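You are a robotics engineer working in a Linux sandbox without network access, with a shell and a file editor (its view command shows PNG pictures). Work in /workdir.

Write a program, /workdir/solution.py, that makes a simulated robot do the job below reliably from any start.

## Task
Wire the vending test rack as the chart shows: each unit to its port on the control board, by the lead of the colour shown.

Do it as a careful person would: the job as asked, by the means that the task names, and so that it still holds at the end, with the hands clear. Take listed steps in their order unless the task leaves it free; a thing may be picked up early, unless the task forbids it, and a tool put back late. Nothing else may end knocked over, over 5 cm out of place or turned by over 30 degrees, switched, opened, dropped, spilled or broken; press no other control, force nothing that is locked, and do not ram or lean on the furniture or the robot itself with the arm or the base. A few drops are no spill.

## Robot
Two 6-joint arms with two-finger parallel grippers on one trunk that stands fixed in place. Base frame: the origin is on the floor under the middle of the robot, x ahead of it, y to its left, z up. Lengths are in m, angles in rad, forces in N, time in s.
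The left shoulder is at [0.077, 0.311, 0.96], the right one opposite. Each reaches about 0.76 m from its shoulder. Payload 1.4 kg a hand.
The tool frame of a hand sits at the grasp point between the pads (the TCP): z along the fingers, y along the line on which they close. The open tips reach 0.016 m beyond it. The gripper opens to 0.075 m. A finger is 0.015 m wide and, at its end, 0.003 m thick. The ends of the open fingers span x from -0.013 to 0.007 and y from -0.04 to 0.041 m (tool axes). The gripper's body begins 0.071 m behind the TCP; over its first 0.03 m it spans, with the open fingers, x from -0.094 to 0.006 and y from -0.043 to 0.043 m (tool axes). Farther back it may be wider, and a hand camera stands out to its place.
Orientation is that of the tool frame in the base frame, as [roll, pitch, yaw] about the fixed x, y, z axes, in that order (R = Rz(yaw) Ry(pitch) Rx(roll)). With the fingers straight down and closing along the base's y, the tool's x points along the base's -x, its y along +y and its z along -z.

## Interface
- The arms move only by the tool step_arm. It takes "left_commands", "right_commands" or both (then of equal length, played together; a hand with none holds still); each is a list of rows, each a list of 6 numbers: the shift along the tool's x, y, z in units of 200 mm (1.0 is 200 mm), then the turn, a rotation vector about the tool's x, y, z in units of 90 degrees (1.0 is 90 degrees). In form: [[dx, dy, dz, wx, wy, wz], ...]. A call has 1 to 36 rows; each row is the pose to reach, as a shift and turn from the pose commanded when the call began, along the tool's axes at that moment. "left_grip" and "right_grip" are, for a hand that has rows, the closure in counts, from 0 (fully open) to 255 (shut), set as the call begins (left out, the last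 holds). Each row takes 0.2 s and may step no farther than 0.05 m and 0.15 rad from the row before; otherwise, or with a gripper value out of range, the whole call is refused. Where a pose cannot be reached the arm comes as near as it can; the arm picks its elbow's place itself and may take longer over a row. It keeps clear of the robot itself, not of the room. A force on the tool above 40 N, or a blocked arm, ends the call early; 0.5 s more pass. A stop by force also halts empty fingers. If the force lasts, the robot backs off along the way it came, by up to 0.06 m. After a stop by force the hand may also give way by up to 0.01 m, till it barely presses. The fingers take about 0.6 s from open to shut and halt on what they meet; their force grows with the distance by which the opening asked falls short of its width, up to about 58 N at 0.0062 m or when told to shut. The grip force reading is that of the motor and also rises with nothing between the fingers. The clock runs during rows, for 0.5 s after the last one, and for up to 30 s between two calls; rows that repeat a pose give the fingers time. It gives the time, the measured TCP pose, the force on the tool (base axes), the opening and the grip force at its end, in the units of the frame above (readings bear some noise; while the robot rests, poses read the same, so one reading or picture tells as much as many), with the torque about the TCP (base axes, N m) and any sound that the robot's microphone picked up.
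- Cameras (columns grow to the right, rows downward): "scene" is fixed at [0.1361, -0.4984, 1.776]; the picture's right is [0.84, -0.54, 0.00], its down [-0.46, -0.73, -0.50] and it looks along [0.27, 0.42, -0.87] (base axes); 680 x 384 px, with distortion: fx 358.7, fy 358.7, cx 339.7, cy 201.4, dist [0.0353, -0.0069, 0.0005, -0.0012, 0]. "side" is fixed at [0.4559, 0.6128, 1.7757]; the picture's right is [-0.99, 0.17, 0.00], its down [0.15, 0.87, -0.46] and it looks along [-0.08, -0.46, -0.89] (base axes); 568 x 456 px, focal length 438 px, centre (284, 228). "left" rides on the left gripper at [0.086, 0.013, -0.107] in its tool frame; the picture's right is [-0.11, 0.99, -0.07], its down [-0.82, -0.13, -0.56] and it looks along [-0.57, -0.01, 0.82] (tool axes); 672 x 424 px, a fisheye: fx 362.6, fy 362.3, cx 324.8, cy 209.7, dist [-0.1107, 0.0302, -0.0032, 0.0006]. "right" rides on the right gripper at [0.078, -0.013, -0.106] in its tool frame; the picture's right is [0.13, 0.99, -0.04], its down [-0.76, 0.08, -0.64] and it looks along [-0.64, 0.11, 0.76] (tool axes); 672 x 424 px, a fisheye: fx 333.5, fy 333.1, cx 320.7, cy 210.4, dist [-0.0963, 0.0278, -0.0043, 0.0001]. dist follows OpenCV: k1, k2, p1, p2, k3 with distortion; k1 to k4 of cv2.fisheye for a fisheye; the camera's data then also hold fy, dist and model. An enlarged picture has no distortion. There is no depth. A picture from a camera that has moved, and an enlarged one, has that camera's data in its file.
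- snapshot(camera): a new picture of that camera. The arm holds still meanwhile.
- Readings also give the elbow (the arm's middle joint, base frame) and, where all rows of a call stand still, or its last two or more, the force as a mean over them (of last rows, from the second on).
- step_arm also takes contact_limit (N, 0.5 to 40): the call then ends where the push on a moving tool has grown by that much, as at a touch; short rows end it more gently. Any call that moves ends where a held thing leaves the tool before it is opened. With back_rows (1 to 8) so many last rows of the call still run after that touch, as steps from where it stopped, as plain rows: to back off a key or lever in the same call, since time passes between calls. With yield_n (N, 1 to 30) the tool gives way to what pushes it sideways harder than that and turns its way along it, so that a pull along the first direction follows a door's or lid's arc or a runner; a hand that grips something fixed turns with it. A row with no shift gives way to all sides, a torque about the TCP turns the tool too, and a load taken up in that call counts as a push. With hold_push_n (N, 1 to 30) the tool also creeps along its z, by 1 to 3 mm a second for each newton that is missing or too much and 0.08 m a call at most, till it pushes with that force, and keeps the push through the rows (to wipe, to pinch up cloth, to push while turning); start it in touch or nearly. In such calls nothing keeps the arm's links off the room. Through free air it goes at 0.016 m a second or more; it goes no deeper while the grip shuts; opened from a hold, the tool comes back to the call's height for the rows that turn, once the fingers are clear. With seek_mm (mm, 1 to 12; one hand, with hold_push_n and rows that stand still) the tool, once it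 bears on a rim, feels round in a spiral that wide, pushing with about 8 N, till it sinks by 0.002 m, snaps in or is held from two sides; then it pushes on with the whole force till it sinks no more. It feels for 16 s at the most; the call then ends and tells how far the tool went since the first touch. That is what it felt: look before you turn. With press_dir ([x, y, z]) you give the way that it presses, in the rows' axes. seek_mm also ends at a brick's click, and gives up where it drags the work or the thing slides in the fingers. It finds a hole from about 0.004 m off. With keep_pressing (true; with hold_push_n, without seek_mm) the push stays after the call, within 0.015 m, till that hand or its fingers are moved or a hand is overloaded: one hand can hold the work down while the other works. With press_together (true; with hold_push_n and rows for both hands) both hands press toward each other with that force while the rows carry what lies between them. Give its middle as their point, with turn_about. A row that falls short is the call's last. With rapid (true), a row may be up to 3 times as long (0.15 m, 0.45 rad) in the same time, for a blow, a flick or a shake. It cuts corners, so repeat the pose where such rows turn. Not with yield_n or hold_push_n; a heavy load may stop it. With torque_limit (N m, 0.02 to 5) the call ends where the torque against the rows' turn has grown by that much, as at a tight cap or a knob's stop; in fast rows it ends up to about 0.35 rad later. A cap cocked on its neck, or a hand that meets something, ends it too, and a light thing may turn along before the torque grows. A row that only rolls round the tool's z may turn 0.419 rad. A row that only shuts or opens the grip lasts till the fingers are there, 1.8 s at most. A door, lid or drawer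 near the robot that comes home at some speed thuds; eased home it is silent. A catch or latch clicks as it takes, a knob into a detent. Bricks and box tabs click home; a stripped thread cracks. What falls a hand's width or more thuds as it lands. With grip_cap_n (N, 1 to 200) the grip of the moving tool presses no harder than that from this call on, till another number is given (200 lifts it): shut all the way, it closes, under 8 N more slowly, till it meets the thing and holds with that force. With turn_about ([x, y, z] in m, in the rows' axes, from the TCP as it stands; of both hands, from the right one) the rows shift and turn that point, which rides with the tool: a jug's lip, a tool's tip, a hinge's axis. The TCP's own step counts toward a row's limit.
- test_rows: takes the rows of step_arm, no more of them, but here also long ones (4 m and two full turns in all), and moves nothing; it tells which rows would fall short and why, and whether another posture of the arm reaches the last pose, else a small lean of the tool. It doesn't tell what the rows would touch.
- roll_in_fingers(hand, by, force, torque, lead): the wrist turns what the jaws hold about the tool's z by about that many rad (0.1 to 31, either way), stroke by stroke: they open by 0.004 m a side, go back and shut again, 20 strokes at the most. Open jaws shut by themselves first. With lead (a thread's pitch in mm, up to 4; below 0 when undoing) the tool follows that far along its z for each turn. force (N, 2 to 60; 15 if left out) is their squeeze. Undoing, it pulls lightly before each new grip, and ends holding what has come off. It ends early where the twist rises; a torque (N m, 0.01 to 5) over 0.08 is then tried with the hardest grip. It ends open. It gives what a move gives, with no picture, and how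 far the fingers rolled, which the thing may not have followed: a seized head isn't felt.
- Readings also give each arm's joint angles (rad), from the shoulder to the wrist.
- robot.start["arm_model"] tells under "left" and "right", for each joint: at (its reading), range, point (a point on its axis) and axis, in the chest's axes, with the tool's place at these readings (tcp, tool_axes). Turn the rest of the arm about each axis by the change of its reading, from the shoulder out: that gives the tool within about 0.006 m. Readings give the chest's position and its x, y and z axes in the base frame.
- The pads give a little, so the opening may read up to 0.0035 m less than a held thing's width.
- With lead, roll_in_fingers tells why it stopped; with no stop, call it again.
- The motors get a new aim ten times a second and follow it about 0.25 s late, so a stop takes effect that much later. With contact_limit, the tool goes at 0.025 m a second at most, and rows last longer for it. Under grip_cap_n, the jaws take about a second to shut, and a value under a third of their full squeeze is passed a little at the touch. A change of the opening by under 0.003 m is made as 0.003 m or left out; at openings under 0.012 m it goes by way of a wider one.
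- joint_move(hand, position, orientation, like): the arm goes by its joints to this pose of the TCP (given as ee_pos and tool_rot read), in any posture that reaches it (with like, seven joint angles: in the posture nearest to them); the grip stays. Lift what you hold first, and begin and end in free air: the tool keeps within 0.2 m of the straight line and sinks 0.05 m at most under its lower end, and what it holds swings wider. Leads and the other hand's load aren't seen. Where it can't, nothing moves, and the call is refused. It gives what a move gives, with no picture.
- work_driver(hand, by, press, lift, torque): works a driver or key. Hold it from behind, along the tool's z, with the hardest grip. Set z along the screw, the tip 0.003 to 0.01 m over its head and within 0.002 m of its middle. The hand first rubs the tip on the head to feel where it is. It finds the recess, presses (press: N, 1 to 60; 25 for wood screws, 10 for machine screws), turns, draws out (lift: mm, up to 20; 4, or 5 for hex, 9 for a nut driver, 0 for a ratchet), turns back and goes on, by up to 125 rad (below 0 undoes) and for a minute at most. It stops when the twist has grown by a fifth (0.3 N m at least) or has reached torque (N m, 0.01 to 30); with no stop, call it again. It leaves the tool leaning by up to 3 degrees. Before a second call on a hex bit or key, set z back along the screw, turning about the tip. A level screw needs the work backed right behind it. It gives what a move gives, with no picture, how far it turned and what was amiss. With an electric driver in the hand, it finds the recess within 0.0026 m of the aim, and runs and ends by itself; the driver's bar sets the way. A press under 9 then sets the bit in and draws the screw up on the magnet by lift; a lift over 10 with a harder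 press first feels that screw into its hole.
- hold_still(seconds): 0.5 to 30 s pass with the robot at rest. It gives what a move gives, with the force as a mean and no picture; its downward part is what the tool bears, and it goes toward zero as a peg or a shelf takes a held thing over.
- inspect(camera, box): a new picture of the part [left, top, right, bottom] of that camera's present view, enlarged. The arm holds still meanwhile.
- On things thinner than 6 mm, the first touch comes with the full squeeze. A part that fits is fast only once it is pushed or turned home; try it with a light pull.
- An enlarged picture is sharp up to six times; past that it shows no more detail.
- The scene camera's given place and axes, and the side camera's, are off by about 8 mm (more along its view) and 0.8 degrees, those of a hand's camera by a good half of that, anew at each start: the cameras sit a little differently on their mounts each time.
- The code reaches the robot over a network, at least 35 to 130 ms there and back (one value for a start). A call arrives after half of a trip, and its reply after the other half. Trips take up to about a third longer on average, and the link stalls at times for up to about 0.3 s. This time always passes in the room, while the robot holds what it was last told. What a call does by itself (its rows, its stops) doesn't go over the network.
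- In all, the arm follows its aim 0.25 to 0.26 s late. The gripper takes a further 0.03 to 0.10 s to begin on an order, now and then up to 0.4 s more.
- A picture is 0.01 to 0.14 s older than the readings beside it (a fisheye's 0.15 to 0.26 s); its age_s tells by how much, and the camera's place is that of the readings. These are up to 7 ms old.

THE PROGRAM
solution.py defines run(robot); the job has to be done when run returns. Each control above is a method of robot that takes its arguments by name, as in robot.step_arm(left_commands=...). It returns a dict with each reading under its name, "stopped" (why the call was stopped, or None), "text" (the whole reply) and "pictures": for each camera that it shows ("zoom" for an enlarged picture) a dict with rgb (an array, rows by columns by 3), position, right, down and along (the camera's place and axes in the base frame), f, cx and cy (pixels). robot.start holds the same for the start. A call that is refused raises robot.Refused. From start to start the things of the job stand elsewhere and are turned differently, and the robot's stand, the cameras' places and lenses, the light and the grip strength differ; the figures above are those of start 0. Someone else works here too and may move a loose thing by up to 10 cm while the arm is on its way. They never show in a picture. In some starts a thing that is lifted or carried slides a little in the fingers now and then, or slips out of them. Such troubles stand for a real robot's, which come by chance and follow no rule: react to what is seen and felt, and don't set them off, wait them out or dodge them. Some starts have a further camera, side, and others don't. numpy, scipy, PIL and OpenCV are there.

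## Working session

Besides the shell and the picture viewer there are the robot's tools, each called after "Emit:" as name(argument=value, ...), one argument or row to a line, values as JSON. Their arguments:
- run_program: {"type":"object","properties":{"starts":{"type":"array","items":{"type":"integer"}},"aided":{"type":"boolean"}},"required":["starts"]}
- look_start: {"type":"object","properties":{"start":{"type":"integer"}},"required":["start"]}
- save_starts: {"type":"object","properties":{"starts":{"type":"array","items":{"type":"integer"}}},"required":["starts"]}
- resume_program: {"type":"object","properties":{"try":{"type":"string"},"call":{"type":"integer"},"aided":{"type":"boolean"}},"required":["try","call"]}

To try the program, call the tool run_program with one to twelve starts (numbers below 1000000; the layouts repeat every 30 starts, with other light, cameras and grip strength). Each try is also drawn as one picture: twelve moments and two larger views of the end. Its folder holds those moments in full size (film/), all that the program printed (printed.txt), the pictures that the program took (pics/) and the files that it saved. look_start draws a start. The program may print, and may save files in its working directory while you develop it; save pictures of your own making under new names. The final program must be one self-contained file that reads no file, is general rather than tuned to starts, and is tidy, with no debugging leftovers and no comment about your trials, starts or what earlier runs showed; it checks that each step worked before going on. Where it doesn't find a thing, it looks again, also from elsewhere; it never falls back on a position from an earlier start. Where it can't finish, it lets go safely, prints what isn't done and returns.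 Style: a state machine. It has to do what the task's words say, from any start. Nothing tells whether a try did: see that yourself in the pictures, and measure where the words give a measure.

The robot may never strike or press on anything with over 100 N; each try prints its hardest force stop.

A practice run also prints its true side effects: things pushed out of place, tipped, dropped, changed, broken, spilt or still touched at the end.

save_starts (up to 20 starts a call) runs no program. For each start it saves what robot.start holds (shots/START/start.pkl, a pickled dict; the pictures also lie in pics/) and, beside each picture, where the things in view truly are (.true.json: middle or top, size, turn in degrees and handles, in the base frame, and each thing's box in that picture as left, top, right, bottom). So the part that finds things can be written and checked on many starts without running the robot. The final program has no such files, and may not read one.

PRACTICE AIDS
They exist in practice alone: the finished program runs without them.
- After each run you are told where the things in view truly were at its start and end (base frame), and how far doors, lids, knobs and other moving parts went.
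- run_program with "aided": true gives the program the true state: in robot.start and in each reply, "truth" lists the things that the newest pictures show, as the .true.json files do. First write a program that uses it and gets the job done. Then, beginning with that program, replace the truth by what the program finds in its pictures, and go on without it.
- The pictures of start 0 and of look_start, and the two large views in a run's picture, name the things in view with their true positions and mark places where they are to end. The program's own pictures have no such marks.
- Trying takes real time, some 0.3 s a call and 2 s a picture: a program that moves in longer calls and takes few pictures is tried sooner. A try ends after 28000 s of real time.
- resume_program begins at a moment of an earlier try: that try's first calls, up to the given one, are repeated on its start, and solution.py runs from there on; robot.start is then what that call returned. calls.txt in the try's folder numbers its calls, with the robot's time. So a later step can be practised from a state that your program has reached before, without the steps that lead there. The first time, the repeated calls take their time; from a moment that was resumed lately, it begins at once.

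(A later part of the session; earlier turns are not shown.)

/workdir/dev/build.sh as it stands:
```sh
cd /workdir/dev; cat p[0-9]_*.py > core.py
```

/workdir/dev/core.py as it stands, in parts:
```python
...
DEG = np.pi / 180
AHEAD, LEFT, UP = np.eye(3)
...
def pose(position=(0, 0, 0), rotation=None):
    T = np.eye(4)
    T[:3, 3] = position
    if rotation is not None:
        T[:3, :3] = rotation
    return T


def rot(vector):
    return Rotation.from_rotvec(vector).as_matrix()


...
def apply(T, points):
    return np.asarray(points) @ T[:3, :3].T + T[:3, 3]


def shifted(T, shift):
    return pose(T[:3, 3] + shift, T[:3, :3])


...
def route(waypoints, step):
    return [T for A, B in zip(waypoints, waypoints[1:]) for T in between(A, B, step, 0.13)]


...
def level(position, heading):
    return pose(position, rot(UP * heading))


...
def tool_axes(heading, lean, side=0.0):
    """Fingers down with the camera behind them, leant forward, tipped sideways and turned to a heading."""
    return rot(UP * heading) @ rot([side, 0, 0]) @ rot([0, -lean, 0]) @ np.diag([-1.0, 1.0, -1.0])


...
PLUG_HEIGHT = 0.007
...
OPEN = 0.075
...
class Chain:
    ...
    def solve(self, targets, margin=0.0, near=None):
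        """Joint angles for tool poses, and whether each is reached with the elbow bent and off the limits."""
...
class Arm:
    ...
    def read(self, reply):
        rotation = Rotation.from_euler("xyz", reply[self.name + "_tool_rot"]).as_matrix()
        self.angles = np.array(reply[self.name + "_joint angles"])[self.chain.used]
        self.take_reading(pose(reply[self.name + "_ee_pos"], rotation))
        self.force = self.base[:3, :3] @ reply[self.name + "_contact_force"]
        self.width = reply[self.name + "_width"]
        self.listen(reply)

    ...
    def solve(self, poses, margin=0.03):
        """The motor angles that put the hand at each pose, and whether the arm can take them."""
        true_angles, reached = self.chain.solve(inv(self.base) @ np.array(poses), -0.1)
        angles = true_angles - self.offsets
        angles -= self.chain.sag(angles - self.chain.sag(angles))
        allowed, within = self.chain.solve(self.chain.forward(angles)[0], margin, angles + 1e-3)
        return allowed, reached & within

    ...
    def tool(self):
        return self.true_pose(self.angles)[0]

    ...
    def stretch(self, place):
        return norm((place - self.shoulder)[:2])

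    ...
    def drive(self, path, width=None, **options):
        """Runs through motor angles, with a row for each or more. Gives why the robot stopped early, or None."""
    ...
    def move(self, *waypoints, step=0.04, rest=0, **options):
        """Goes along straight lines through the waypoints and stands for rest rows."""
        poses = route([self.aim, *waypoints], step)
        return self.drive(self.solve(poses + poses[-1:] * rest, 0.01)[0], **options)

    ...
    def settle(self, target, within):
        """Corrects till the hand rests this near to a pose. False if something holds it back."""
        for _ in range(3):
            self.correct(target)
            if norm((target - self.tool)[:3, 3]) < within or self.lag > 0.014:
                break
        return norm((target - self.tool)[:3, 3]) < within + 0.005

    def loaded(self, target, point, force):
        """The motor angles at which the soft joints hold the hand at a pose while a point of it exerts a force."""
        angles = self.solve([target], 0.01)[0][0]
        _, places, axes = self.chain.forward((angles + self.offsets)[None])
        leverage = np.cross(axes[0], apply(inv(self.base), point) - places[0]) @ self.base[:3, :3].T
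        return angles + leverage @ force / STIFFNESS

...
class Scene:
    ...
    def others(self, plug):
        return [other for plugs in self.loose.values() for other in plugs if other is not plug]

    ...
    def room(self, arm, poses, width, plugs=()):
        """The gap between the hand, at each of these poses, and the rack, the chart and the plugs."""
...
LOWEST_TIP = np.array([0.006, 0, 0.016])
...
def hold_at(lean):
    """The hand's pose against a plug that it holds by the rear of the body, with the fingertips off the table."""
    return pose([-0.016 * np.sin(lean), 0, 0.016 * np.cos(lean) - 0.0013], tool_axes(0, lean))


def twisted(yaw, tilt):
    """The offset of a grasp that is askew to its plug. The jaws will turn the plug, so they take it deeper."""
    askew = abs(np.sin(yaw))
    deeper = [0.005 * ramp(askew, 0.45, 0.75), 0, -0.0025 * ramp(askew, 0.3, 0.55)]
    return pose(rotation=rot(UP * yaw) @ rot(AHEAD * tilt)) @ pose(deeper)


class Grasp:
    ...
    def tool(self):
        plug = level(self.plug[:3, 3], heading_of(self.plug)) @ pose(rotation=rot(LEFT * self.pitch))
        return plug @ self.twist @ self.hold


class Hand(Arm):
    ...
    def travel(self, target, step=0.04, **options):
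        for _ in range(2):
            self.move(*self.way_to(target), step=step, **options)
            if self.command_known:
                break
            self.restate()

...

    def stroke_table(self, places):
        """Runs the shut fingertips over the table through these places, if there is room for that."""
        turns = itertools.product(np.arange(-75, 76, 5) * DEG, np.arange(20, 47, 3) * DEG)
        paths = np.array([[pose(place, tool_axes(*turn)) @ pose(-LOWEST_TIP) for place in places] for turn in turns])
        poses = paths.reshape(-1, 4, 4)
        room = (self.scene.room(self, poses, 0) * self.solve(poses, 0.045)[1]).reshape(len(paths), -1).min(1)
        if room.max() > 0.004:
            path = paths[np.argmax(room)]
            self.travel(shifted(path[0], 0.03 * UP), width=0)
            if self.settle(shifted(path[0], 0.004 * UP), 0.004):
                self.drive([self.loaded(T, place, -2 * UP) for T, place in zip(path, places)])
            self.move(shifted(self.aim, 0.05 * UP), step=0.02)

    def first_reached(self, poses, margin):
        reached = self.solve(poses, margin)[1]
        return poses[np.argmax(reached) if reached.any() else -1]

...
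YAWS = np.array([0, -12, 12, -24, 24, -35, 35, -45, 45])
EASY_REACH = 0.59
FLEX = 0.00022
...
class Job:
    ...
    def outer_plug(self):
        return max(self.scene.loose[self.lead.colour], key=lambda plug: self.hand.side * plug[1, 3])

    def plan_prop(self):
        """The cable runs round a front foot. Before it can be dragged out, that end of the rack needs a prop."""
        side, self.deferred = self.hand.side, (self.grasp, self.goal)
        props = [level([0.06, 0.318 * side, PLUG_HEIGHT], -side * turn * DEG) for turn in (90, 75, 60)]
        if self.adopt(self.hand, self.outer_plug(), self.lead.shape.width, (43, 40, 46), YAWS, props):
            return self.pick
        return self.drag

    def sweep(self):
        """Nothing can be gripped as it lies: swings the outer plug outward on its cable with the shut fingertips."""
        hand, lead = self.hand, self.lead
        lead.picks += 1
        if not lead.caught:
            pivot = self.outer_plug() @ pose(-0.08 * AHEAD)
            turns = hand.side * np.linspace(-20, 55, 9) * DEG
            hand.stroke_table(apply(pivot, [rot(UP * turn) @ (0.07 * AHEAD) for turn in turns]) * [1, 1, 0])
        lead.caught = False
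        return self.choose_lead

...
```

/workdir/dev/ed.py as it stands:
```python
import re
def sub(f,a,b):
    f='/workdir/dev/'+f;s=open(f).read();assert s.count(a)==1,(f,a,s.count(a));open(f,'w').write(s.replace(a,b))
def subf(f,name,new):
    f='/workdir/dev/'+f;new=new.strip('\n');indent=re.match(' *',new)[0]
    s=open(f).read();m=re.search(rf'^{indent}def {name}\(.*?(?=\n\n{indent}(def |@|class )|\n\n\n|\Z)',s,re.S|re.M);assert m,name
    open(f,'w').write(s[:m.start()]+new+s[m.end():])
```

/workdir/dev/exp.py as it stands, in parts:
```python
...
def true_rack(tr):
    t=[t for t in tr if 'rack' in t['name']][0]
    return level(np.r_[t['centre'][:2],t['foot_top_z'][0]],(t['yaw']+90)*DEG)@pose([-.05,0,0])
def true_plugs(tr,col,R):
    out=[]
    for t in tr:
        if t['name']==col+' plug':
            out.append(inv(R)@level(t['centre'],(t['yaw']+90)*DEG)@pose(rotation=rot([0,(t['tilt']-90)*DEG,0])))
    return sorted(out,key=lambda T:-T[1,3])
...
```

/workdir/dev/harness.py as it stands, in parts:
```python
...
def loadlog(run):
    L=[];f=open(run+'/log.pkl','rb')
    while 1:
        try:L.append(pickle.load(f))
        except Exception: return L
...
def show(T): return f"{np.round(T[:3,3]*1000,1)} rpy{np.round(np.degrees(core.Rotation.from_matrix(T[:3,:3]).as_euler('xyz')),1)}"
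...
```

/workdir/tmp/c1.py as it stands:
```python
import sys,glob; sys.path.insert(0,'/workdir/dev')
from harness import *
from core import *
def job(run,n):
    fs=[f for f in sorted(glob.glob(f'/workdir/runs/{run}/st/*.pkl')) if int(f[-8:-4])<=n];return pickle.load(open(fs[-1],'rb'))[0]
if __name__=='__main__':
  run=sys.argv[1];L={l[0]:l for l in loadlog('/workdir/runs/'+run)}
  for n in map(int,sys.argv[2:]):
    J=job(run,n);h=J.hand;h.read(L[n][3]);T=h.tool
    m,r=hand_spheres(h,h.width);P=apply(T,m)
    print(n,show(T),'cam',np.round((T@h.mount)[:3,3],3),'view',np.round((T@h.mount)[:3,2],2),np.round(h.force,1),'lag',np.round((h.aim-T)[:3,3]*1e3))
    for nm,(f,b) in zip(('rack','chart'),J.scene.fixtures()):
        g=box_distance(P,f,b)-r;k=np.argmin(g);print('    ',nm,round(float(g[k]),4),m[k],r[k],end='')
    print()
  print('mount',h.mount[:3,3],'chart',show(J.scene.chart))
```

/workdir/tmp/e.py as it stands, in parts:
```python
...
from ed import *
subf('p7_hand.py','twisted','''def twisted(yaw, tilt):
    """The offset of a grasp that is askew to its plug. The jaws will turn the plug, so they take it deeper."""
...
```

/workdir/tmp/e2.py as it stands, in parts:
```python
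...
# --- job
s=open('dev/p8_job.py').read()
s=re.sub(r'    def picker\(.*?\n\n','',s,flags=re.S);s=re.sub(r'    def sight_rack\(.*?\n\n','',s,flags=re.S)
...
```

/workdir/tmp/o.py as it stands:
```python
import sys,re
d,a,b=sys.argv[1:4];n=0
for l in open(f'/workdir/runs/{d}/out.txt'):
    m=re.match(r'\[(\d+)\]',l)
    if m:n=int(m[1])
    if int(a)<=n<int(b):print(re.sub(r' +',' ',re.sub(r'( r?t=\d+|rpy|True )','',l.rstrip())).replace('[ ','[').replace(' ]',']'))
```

```bash
cd /workdir; cat > tmp/g6.py <<'E'
from c1 import *
import re
def at(run,name):
    return int(re.search(r'\[(\d+)\][^\n]* '+name,open(f'/workdir/runs/{run}/out.txt').read())[1])
J=job('063_start306',at('063_start306','PLAN_PROP'));h=J.hand;S=J.scene;p=J.outer_plug();print(show(p),h.stretch(p[:3,3]),h.shoulder)
for t in (90,75,60,45):
    e=[level([.06,-.318,.007],t*DEG)@hold_at(l*DEG) for l in (34,37,40,43,46)];print(t,h.solve(e)[1]*1,np.round(S.room(h,e,.014)*1e3,1))
for l in (37,40,43,46):
    T=[Grasp(p,twisted(y*DEG,0),hold_at(l*DEG),.03).tool() for y in sorted(YAWS)];print(l,h.solve(T,.045)[1]*1,np.round(S.room(h,T,.027,S.others(p))*1e3))
J=job('063_start359',at('063_start359','SWEEP'));h=J.hand;S=J.scene
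pivot=J.outer_plug()@pose(-.08*AHEAD);pl=apply(pivot,[rot(UP*t)@(.07*AHEAD) for t in np.linspace(-20,55,9)*DEG])*[1,1,0]
turns=list(itertools.product(range(-75,76,5),range(20,47,3),(0,-15,-30,15)))
for q in pl[[0,1,2,4,8]]:
    P=np.array([pose(q,tool_axes(*np.array(t)*DEG))@pose(-LOWEST_TIP) for t in turns]);r=S.room(h,P,0)*h.solve(P,.045)[1]
    print(q,round(h.stretch(q),3),[(turns[i],round(r[i]*1e3)) for i in np.argsort(-r)[:4]])
E
cd tmp; python3 g6.py; python3 o.py 063_start96 200 326 | grep -A14 "PROP white" | grep -v "tip_rack\|plan_grasp None" | cut -c1-150 | head -36
```

```text
[ 127.1 -350.5    7.9] rpy[  1.    9.5 -11.8] 0.5749077301368329 [-0.4478 -0.3486  0.2234]
90 [1 0 0 0 0] [2.1 3.  3.  3.  3. ]
75 [1 1 1 1 1] [-3.8 -0.5  0.4  0.4  0.4]
60 [1 1 1 1 1] [-5.7 -3.4 -2.8 -2.  -2. ]
45 [1 1 1 1 1] [-9.7 -7.3 -5.  -4.1 -4.1]
37 [1 1 1 1 1 1 1 1 1] [-33. -29. -28. -17.  -6.   5.  14.  20.  20.]
40 [1 1 1 1 1 1 1 1 1] [-35. -26. -27. -15.  -6.   4.  14.  20.  20.]
43 [1 1 1 1 1 1 1 1 1] [-37. -24. -25. -21.  -7.   2.  14.  19.  19.]
46 [1 1 1 1 1 1 1 1 1] [-38. -27. -30. -20. -10.   0.  12.  11.  11.]
[0.1883 0.2816 0.    ] 0.651 [((20, 38, -15), 0), ((20, 26, 0), 0), ((20, 26, -15), 0), ((20, 26, -30), 0)]
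[0.185  0.2925 0.    ] 0.645 [((-10, 44, -30), 2), ((20, 32, 0), 0), ((20, 20, -15), 0), ((20, 20, -30), 0)]
[0.1798 0.3027 0.    ] 0.639 [((-5, 41, -30), 9), ((0, 38, -30), 5), ((-15, 44, -15), 3), ((-5, 44, -30), 2)]
[0.165  0.3201 0.    ] 0.622 [((0, 35, -30), 19), ((5, 32, -30), 17), ((-20, 41, -15), 16), ((-5, 38, -30), 16)]
[0.1231 0.3364 0.    ] 0.578 [((-30, 35, -15), 19), ((-20, 35, -15), 19), ((-25, 35, -15), 19), ((-30, 38, -15), 19)]
[206] PROP white None
 pull [60. -358. 35.]
--
[269] UNPROP white None
 pull [91. -430. 33.]
```

```bash
cd /workdir && cat > tmp/g7.py <<'E'
from c1 import *
J=job('063_start359',59);h=J.hand;S=J.scene;p=J.outer_plug()
turns=list(itertools.product(range(-75,76,5),range(20,47,2),(0,8)))
for back,aside in((0.022,.015),(.03,.012),(.04,.012),(.05,.012),(.06,.012),(.07,.012)):
    q=apply(p,[-back,-aside,0])*[1,1,0]
    P=np.array([pose(q,tool_axes(*np.array(t)*DEG))@pose(-LOWEST_TIP+[0,.039,0]) for t in turns]);r=S.room(h,P,OPEN)*h.solve(P,.045)[1]
    print(back,q,round(h.stretch(q),3),[(turns[i],round(r[i]*1e3),round(S.room(h,P[[i]],OPEN,[p])[0]*1e3)) for i in np.argsort(-r)[:4]])
E
cd tmp; python3 g7.py
```

```text
0.022 [0.177  0.2849 0.    ] 0.639 [((-35, 46, 8), 8, 2), ((-25, 46, 0), 7, 2), ((-20, 44, 0), 2, 2), ((-20, 46, 0), 1, 1)]
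0.03 [0.1686 0.2832 0.    ] 0.631 [((-40, 46, 8), 9, 4), ((-30, 46, 0), 7, 4), ((-25, 44, 0), 3, 3), ((-25, 46, 0), 3, 3)]
0.04 [0.1602 0.2778 0.    ] 0.624 [((-35, 46, 0), 7, 7), ((-45, 46, 8), 6, 6), ((-30, 46, 0), 2, 2), ((-30, 44, 0), 1, 1)]
0.05 [0.1517 0.2724 0.    ] 0.617 [((-40, 46, 0), 1, 1), ((-35, 44, 0), 0, 0), ((30, 28, 8), 0, -37), ((25, 20, 8), 0, -42)]
0.06 [0.1433 0.2671 0.    ] 0.609 [((30, 32, 8), 0, -32), ((30, 20, 8), 0, -33), ((30, 22, 0), 0, -41), ((30, 22, 8), 0, -35)]
0.07 [0.1349 0.2617 0.    ] 0.602 [((30, 36, 8), 0, -39), ((30, 22, 8), 0, -30), ((30, 24, 0), 0, -31), ((30, 24, 8), 0, -28)]
```

```bash
cd /workdir && python3 - <<'E'
import sys; sys.path.insert(0,'dev')
from ed import *
subf('p8_job.py','sweep','''
    def sweep(self):
        """Nothing can be gripped as it lies: swings the outer plug outward on its cable with one fingertip."""
        hand, lead = self.hand, self.lead
        lead.picks += 1
        if not lead.caught:
            hand.stroke_table(apply(self.outer_plug(), SWEEP * [1, hand.side, 0]) * [1, 1, 0])
        lead.caught = False
        return self.choose_lead
''')
sub('p8_job.py','''EASY_REACH =''','''SWEEP = np.array([(-0.034, -0.012, 0), (-0.023, 0.015, 0), (-0.02, 0.045, 0), (-0.037, 0.07, 0)])
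EASY_REACH =''')
sub('p8_job.py','''[0.06, 0.318 * side, PLUG_HEIGHT], -side * turn * DEG) for turn in (90, 75, 60)]''','''[0.06, 0.319 * side, PLUG_HEIGHT], -side * turn * DEG) for turn in (90, 82, 75)]''')
subf('p7_hand.py','stroke_table','''
    def stroke_table(self, places):
        """Runs the inner fingertip of the open hand over the table through these places, if there is room."""
        places = [T[:3, 3] for T in [pose(places[0]), *route([pose(place) for place in places], 0.01)]]
        turns = itertools.product(np.arange(-75, 76, 3) * DEG, np.arange(22, 47, 3) * DEG)
        tip = np.array([0.006, -self.side * OPEN / 2, 0.016])
        paths = np.array([[pose(place, tool_axes(*turn)) @ pose(-tip) for place in places] for turn in turns])
        poses = paths.reshape(-1, 4, 4)
        room = (self.scene.room(self, poses, OPEN) * self.solve(poses, 0.045)[1]).reshape(len(paths), -1).min(1)
        if room.max() > 0.002:
            path = paths[np.argmax(room)]
            self.travel(shifted(path[0], 0.03 * UP), width=OPEN)
            if self.settle(shifted(path[0], 0.004 * UP), 0.003):
                self.drive([self.loaded(T, place, -2 * UP) for T, place in zip(path, places)])
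            self.move(shifted(self.aim, 0.05 * UP), step=0.02)
''')
E
sh dev/build.sh; awk 'length>120' dev/core.py; grep -n "def route" -A5 dev/core.py; cat > tmp/g7.py <<'E'
from c1 import *
for run,n in(('063_start359',59),('059_start359',205)):
  J=job(run,n);h=J.hand;S=J.scene;p=J.outer_plug();t0=time.time()
  places=apply(p,SWEEP)*[1,1,0];places = [T[:3, 3] for T in [pose(places[0]), *route([pose(place) for place in places], 0.01)]]
  turns=list(itertools.product(range(-75,76,3),range(22,47,3)))
  P=np.array([[pose(q,tool_axes(*np.array(t)*DEG))@pose([-.006,.0375,-.016]) for q in places] for t in turns]).reshape(-1,4,4);r=(S.room(h,P,OPEN)*h.solve(P,.045)[1]).reshape(len(turns),-1)
  for i in np.argsort(-r.min(1))[:2]:print(turns[i],np.round(r[i]*1e3),time.time()-t0)
E
cd tmp; python3 g7.py
```

```text
68:def route(waypoints, step):
69-    return [T for A, B in zip(waypoints, waypoints[1:]) for T in between(A, B, step, 0.13)]
70-
71-
72-def norm(vectors):
73-    return np.linalg.norm(vectors, axis=-1)
(-33, 46) [7. 7. 7. 7. 7. 7. 7. 7. 7. 7. 7. 7.] 1.284416913986206
(-30, 46) [5. 7. 7. 7. 7. 7. 7. 7. 7. 7. 7. 7.] 1.284679651260376
(-33, 46) [7. 5. 7. 7. 7. 7. 7. 7. 7. 7. 7. 7.] 1.3701179027557373
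(-30, 46) [6. 4. 4. 7. 7. 7. 7. 7. 7. 7. 7. 7.] 1.3703467845916748
```

Emit:
run_program(
  starts=[306,66,359,89],
  aided=true,
)

```text
start 306: the program ran to its end; ended at 394 s after 342 calls; force stops 0; side effects: none; picture: runs/064_start306/film.png
truly, at the start (base frame, m): yellow lead middle [0.66, 0.441, 0.739]; yellow plug middle [0.768, 0.442, 0.744], turned -109.0 degrees; yellow plug middle [0.745, 0.375, 0.744], turned -109.0 degrees; blue lead middle [0.393, 0.116, 0.74]; blue plug middle [0.471, 0.156, 0.744], turned -86.0 degrees; blue plug middle [0.476, 0.087, 0.744], turned -86.0 degrees; green lead middle [0.388, -0.105, 0.74]; green plug middle [0.472, -0.077, 0.744], turned -94.0 degrees; green plug middle [0.467, -0.147, 0.744], turned -94.0 degrees; white lead middle [0.563, -0.254, 0.739]; white plug middle [0.677, -0.256, 0.744], turned -109.0 degrees; white plug middle [0.653, -0.323, 0.744], turned -109.0 degrees; red lead middle [0.577, -0.366, 0.739]; red plug middle [0.693, -0.399, 0.744], turned -123.0 degrees; red plug middle [0.656, -0.458, 0.744], turned -123.0 degrees
truly, at the end (base frame, m): yellow lead middle [0.66, 0.441, 0.739]; yellow plug middle [0.768, 0.442, 0.744], turned -109.0 degrees; yellow plug middle [0.745, 0.375, 0.744], turned -109.0 degrees; blue lead middle [0.393, 0.116, 0.74]; blue plug middle [0.471, 0.156, 0.744], turned -86.0 degrees; blue plug middle [0.476, 0.087, 0.744], turned -86.0 degrees; green lead middle [0.388, -0.105, 0.74]; green plug middle [0.472, -0.077, 0.744], turned -94.0 degrees; green plug middle [0.467, -0.147, 0.744], turned -94.0 degrees; white lead middle [0.542, -0.359, 0.745]; white plug middle [0.661, -0.401, 0.745], turned -113.0 degrees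; white plug middle [0.607, -0.362, 0.744], turned -88.0 degrees; red lead middle [0.58, -0.344, 0.739]; red plug middle [0.708, -0.34, 0.744], turned -115.0 degrees; red plug middle [0.653, -0.456, 0.744], turned -124.0 degrees; wiring chart middle [0.75, 0.034, 0.87], turned -90.0 degrees

start 66: the program ran to its end; ended at 498 s after 427 calls; force stops 0; side effects: none; picture: runs/064_start66/film.png
truly, at the start (base frame, m): yellow lead middle [0.66, 0.441, 0.74]; yellow plug middle [0.768, 0.442, 0.745], turned -109.0 degrees; yellow plug middle [0.745, 0.375, 0.745], turned -109.0 degrees; blue lead middle [0.393, 0.116, 0.741]; blue plug middle [0.471, 0.156, 0.745], turned -86.0 degrees; blue plug middle [0.476, 0.087, 0.745], turned -86.0 degrees; green lead middle [0.388, -0.105, 0.741]; green plug middle [0.472, -0.077, 0.745], turned -94.0 degrees; green plug middle [0.467, -0.147, 0.745], turned -94.0 degrees; white lead middle [0.563, -0.254, 0.74]; white plug middle [0.677, -0.256, 0.745], turned -109.0 degrees; white plug middle [0.653, -0.323, 0.745], turned -109.0 degrees; red lead middle [0.577, -0.366, 0.74]; red plug middle [0.693, -0.399, 0.745], turned -123.0 degrees; red plug middle [0.656, -0.458, 0.745], turned -123.0 degrees
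truly, at the end (base frame, m): yellow lead middle [0.66, 0.441, 0.74]; yellow plug middle [0.768, 0.442, 0.745], turned -109.0 degrees; yellow plug middle [0.745, 0.375, 0.745], turned -109.0 degrees; blue lead middle [0.393, 0.116, 0.741]; blue plug middle [0.471, 0.156, 0.745], turned -86.0 degrees; blue plug middle [0.476, 0.087, 0.745], turned -86.0 degrees; green lead middle [0.388, -0.105, 0.741]; green plug middle [0.472, -0.077, 0.745], turned -94.0 degrees; green plug middle [0.467, -0.147, 0.745], turned -94.0 degrees; white lead middle [0.551, -0.261, 0.743]; white plug middle [0.677, -0.256, 0.745], turned -108.0 degrees; white plug middle [0.596, -0.309, 0.747], turned -26.0 degrees; red lead middle [0.576, -0.359, 0.74]; red plug middle [0.688, -0.389, 0.745], turned -129.0 degrees; red plug middle [0.656, -0.458, 0.745], turned -123.0 degrees; vending test rack middle [0.58, 0.031, 0.801], turned -90.0 degrees

start 359: the program ran to its end; ended at 167 s after 134 calls; force stops 0; side effects: none; picture: runs/064_start359/film.png
truly, at the start (base frame, m): yellow lead middle [0.655, 0.146, 0.739]; yellow plug middle [0.72, 0.233, 0.743], turned -55.0 degrees; yellow plug middle [0.759, 0.175, 0.743], turned -55.0 degrees; blue lead middle [0.406, 0.049, 0.739]; blue plug middle [0.486, 0.087, 0.743], turned -88.0 degrees; blue plug middle [0.488, 0.017, 0.743], turned -88.0 degrees; green lead middle [0.387, -0.231, 0.739]; green plug middle [0.463, -0.185, 0.743], turned -82.0 degrees; green plug middle [0.473, -0.255, 0.743], turned -82.0 degrees; white lead middle [0.639, -0.412, 0.739]; white plug middle [0.74, -0.345, 0.743], turned -98.0 degrees; white plug middle [0.73, -0.415, 0.743], turned -99.0 degrees; red lead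 middle [0.661, -0.611, 0.738]; red plug middle [0.744, -0.524, 0.743], turned -60.0 degrees; red plug middle [0.778, -0.585, 0.743], turned -60.0 degrees; vending test rack middle [0.583, -0.08, 0.799], turned -89.0 degrees
truly, at the end (base frame, m): yellow lead middle [0.78, 0.315, 0.742]; yellow plug middle [0.672, 0.345, 0.749], turned 74.0 degrees; yellow plug middle [0.736, 0.407, 0.743], turned 44.0 degrees; blue lead middle [0.406, 0.049, 0.739]; blue plug middle [0.486, 0.087, 0.743], turned -88.0 degrees; blue plug middle [0.488, 0.017, 0.743], turned -88.0 degrees; green lead middle [0.387, -0.231, 0.739]; green plug middle [0.463, -0.185, 0.743], turned -82.0 degrees; green plug middle [0.473, -0.255, 0.743], turned -82.0 degrees; white lead middle [0.639, -0.412, 0.739]; white plug middle [0.74, -0.345, 0.743], turned -98.0 degrees; white plug middle [0.73, -0.415, 0.743], turned -99.0 degrees; red lead middle [0.661, -0.611, 0.738]; red plug middle [0.744, -0.524, 0.743], turned -60.0 degrees; red plug middle [0.778, -0.585, 0.743], turned -60.0 degrees; vending test rack middle [0.584, -0.08, 0.799], turned -89.0 degrees

start 89: the program ran to its end; ended at 171 s after 134 calls; force stops 0; side effects: none; picture: runs/064_start89/film.png
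truly, at the start (base frame, m): yellow lead middle [0.655, 0.146, 0.736]; yellow plug middle [0.72, 0.233, 0.741], turned -55.0 degrees; yellow plug middle [0.759, 0.175, 0.741], turned -55.0 degrees; blue lead middle [0.406, 0.049, 0.737]; blue plug middle [0.486, 0.087, 0.741], turned -88.0 degrees; blue plug middle [0.488, 0.017, 0.741], turned -88.0 degrees; green lead middle [0.387, -0.231, 0.737]; green plug middle [0.463, -0.185, 0.741], turned -82.0 degrees; green plug middle [0.473, -0.255, 0.741], turned -82.0 degrees; white lead middle [0.639, -0.412, 0.736]; white plug middle [0.74, -0.345, 0.741], turned -98.0 degrees; white plug middle [0.73, -0.415, 0.741], turned -99.0 degrees; red lead middle [0.661, -0.611, 0.736]; red plug middle [0.744, -0.524, 0.741], turned -60.0 degrees; red plug middle [0.778, -0.585, 0.741], turned -60.0 degrees; vending test rack middle [0.583, -0.08, 0.797], turned -89.0 degrees
truly, at the end (base frame, m): yellow lead middle [0.78, 0.312, 0.739]; yellow plug middle [0.672, 0.342, 0.746], turned 73.0 degrees; yellow plug middle [0.734, 0.401, 0.741], turned 47.0 degrees; blue lead middle [0.406, 0.049, 0.737]; blue plug middle [0.486, 0.087, 0.741], turned -88.0 degrees; blue plug middle [0.488, 0.017, 0.741], turned -88.0 degrees; green lead middle [0.387, -0.231, 0.737]; green plug middle [0.463, -0.185, 0.741], turned -82.0 degrees; green plug middle [0.473, -0.255, 0.741], turned -82.0 degrees; white lead middle [0.639, -0.412, 0.736]; white plug middle [0.74, -0.345, 0.741], turned -98.0 degrees; white plug middle [0.73, -0.415, 0.741], turned -99.0 degrees; red lead middle [0.661, -0.611, 0.736]; red plug middle [0.744, -0.524, 0.741], turned -60.0 degrees; red plug middle [0.778, -0.585, 0.741], turned -60.0 degrees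; vending test rack middle [0.584, -0.08, 0.796], turned -89.0 degrees
```

```bash
cd /workdir && python3 tmp/sum.py 064 | grep -v END | sed 's/-\+/-/g'; grep FREED runs/064_*/out.txt; grep -hE "PLAN yellow" runs/064_start{359,89}/out.txt | sed 's/  */ /g' | cut -c1-130
```

```text
064_start66 [427] t=498 rt=550 CHOOSE_LEAD white None 
    white@46: l-PHFFT l<plan_prop>P<prop> l<plan_prop>P<prop> l<plan_prop>P<prop> l<plan_prop>P<prop> l<plan_prop>P<prop>
064_start89 [79] t=111 rt=55 FREE yellow None 
    yellow@45: l-<sweep> l-PHF
064_start306 [322] t=371 rt=465 HOIST white C 
    white@46: l-PHFFT l<plan_prop>P<prop> l<plan_prop>P<prop>D<unprop>s lPH
064_start359 [81] t=110 rt=56 FREE yellow None 
    yellow@45: l-<sweep> l-PHF
runs/064_start306/out.txt:FREED white
runs/064_start359/out.txt:FREED yellow
runs/064_start89/out.txt:FREED yellow
[49] t=66 rt=7 PLAN yellow None ([192.4 310.6 7. ] rpy[ 0. 0. 34.], [230.4 251.9 7. ] rpy[ 0. 0. 34.])
[69] t=97 rt=40 PLAN yellow None ([109.3 360. 7. ] rpy[ 0. 0. 93.], [230.4 251.9 7. ] rpy[ 0. 0. 34.])
[49] t=67 rt=7 PLAN yellow None ([192.4 310.6 7. ] rpy[ 0. 0. 34.], [230.4 251.9 7. ] rpy[ 0. 0. 34.])
[67] t=96 rt=38 PLAN yellow None ([111.3 360. 7. ] rpy[ 0. 0. 91.], [230.4 251.9 7. ] rpy[ 0. 0. 34.])
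```

```bash
cd /workdir; cat > tmp/pr.py <<'E'
from c1 import *
from exp import true_rack,true_plugs
import re
for run in sys.argv[1:]:
    L=loadlog('/workdir/runs/'+run);txt=open(f'/workdir/runs/{run}/out.txt').read()
    R=[t for l in L for t in l[3].get('truth') or [] if 'rack' in t['name'] and not t.get('tilt')][0]
    for m in re.finditer(r'\[(\d+)\][^\n]* PROP white(.*?)RACK up ([^\n]*)',txt,re.S):
        n0=int(m[1]);J=job(run,n0);h=J.hand
        n,name,k,o,dt=next(l for l in L if l[0]>n0 and l[1]=='snapshot');h.read([l for l in L if l[0]==n-1][0][3])
        p=min(true_plugs(o['truth'],'white',true_rack([R])),key=lambda p:p[1,3])
        print(run,n0,re.findall(r'settle (.*)',m[2]),m[3][-4:],'true',show(p),'held',show(h.held),'lean %.0f'%np.degrees(np.arcsin(h.hold[0,2])),np.round(h.force),h.width)
E
cd tmp; python3 pr.py 063_start96 064_start306 064_start66 | sed 's/  */ /g'
```

```text
063_start96 206 ['True [-0.3 0.4 0.6]', 'True [ 1. -5. -1.4]'] 19) true [ 66.7 -325.8 8. ] rpy[-0. -1. 87.] held [ 61.2 -323.1 5.5] rpy[-0.2 0.7 89.5] lean 43 [-2. -1. -0.] 0.0125
064_start306 126 ['True [1.7 3. 1.9]', 'False [ 2.6 -12.1 0.8]'] , 7) true [ 68.9 -336.7 8. ] rpy[ 0. 6. 83.] held [ 62.8 -331.3 7.5] rpy[-1. 1.3 81.2] lean 43 [ 1. -5. 3.] 0.0122
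064_start306 200 ['True [-0. 0.3 1.4]', 'True [-0.6 0.5 -1.6]'] 14) true [ 66.6 -318.8 8. ] rpy[ 0. -1. 81.] held [ 59.5 -318.5 5.3] rpy[ 0.1 0.1 81.8] lean 43 [ 3. -1. -1.] 0.0124
064_start66 128 ['True [ 0.4 -0.3 0.7]', 'False [ 1.4 -8.5 -3.2]'] , 5) true [ 67.9 -335.7 7. ] rpy[ 0. -3. 80.] held [ 61.5 -327.7 3.7] rpy[-0.5 0.8 81.6] lean 43 [ 4. -4. -0.] 0.0125
064_start66 199 ['True [ 1.2 0.1 -0.3]', 'False [ 0.3 -15.9 -4.8]'] , 4) true [ 67.9 -336.7 7. ] rpy[ 0. 0. 81.] held [ 60.5 -335. 2.1] rpy[-0.2 0.4 80.8] lean 43 [ 3. -5. -0.] 0.0126
064_start66 261 ['True [-1.4 1.4 -0. ]', 'False [ -1.4 -12.1 -1.5]'] , 3) true [ 66.9 -336.8 9. ] rpy[-0. -2. 79.] held [ 58.7 -331.4 5.2] rpy[ 0.4 1.6 81. ] lean 40 [-16. 0. 1.] 0.0125
064_start66 322 ['True [-0.8 0.6 1.4]', 'False [ -0.1 -12.4 -0.1]'] , 5) true [ 68.9 -336.7 9. ] rpy[-0. -2. 79.] held [ 60.1 -331.6 6.7] rpy[-0.4 1.2 80.9] lean 43 [-3. -4. 3.] 0.0125
064_start66 386 ['True [ 0.6 -0. 1.3]', 'False [ -0.3 -11.6 -1.8]'] , 3) true [ 68.9 -336.7 10. ] rpy[ 0. -2. 80.] held [ 59.9 -330.9 4.9] rpy[ 0.1 1.7 81. ] lean 43 [ 1. -4. 1.] 0.0129
```

```bash
cd /workdir && cat > tmp/tr.py <<'E'
import sys,re
for run,k in zip(sys.argv[1::2],sys.argv[2::2]):
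    txt=open(f'/workdir/runs/{run}/out.txt').read()
    m=list(re.finditer(r'\[(\d+)\][^\n]* (?:PROP|FREE|UNPROP) \w+(.*?)RACK up ([^\n]*)',txt,re.S))[int(k)]
    print(run,m[1],m[3],' '.join('%d:%.0f,%.0f(%.0f)'%(float(a),float(b.split()[0]),float(b.split()[2]),float(c)*1e3) for a,b,c in re.findall(r'tip_rack (\S+) \[(.*?)\] lag (\S+)',m[2])))
E
python3 tmp/tr.py 064_start66 0 064_start66 2 064_start66 3 064_start306 2 064_start306 3 063_start96 4 063_start96 5; grep -h "RACK up" runs/06[1-4]*/out.txt | sed 's/.*, //' | tr '\n' ' '
```

```text
064_start66 61 ([0.575, 0.03, 0.803], -91.0, 4) 9:94,127(50) 10:94,127(56) 11:94,126(60) 12:92,127(65) 13:92,127(70) 14:92,127(75) 15:91,126(80) 16:91,127(85) 17:91,128(90) 18:90,127(94) 19:90,128(99) 20:88,129(104) 21:85,132(106) 21:84,132(103) 22:81,133(104) 22:80,134(96)
064_start66 199 ([0.575, 0.03, 0.803], -90.0, 4) 9:95,124(51) 10:95,125(57) 11:94,125(62) 12:93,126(66) 13:92,127(71) 14:92,126(75) 15:91,128(81) 16:90,128(85) 17:89,128(89) 18:86,129(92) 18:86,130(91) 19:86,130(95) 20:86,131(100) 21:85,131(104) 22:85,131(109) 23:84,131(113) 24:83,132(117) 25:83,132(121) 26:83,132(120)
064_start66 261 ([0.577, 0.03, 0.802], -90.0, 3) 9:95,125(51) 10:95,126(56) 11:94,126(61) 12:93,126(66) 13:93,126(71) 14:93,127(76) 15:92,127(81) 16:92,127(86) 17:90,128(89) 18:90,128(94) 19:87,130(97) 19:86,130(95) 20:86,131(100) 21:86,132(104) 22:85,132(108) 23:83,134(112) 24:82,134(114) 25:82,135(118) 26:82,134(117)
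064_start306 200 ([0.564, 0.031, 0.808], -90.0, 14) 9:96,124(51) 10:96,125(57) 11:95,126(62) 12:95,126(67) 13:93,126(71) 14:93,128(76) 15:92,128(81) 16:91,128(85) 17:91,128(90) 18:90,128(94) 19:90,129(99) 20:90,128(104) 21:89,128(109) 22:84,132(110) 22:83,134(105) 23:77,136(105) 23:76,137(100) 24:72,140(100) 24:71,141(95) 25:61,145(91) 25:60,146(80) 26:59,148(75)
064_start306 261 ([0.559, 0.03, 0.809], -91.0, 16) 9:75,136(37) 10:74,136(41) 11:74,136(45) 12:74,136(49) 13:73,137(53) 14:73,136(57) 15:73,137(61) 16:72,138(65) 17:70,138(67) 17:69,138(65) 18:67,139(67) 18:65,141(64) 19:61,142(64) 19:57,144(58) 19:55,145(48)
063_start96 269 ([0.522, 0.083, 0.818], -93.0, 14) 9:72,137(34) 10:72,136(38) 11:72,136(41) 12:72,137(45) 13:72,137(49) 14:71,137(52) 15:70,138(55) 16:68,139(57) 16:67,139(55) 17:65,140(57) 18:62,141(58) 18:60,142(54) 18:59,142(48)
8) 3) 8) 1) 7) 9) 0) 1) 0) 5) 2) 1) 5) 0) 13) 8) 1) 5) 2) 10) 0) 6) 8) 12) 1) 8) 19) 14) 6) 7) 14) 16) 11) 4) 5) 4) 3) 5) 3) 10) Traceback (most recent call last):
  File "/workdir/tmp/tr.py", line 4, in <module>
    m=list(re.finditer(r'\[(\d+)\][^\n]* (?:PROP|FREE|UNPROP) \w+(.*?)RACK up ([^\n]*)',txt,re.S))[int(k)]
      ~~~~~~~~~~~~~~~~~~~~~~~~~~~~~~~~~~~~~~~~~~~~~~~~~~~~~~~~~~~~~~~~~~~~~~~~~~~~~~~~~~~~~~~~~~~~^^^^^^^^
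IndexError: list index out of range
```

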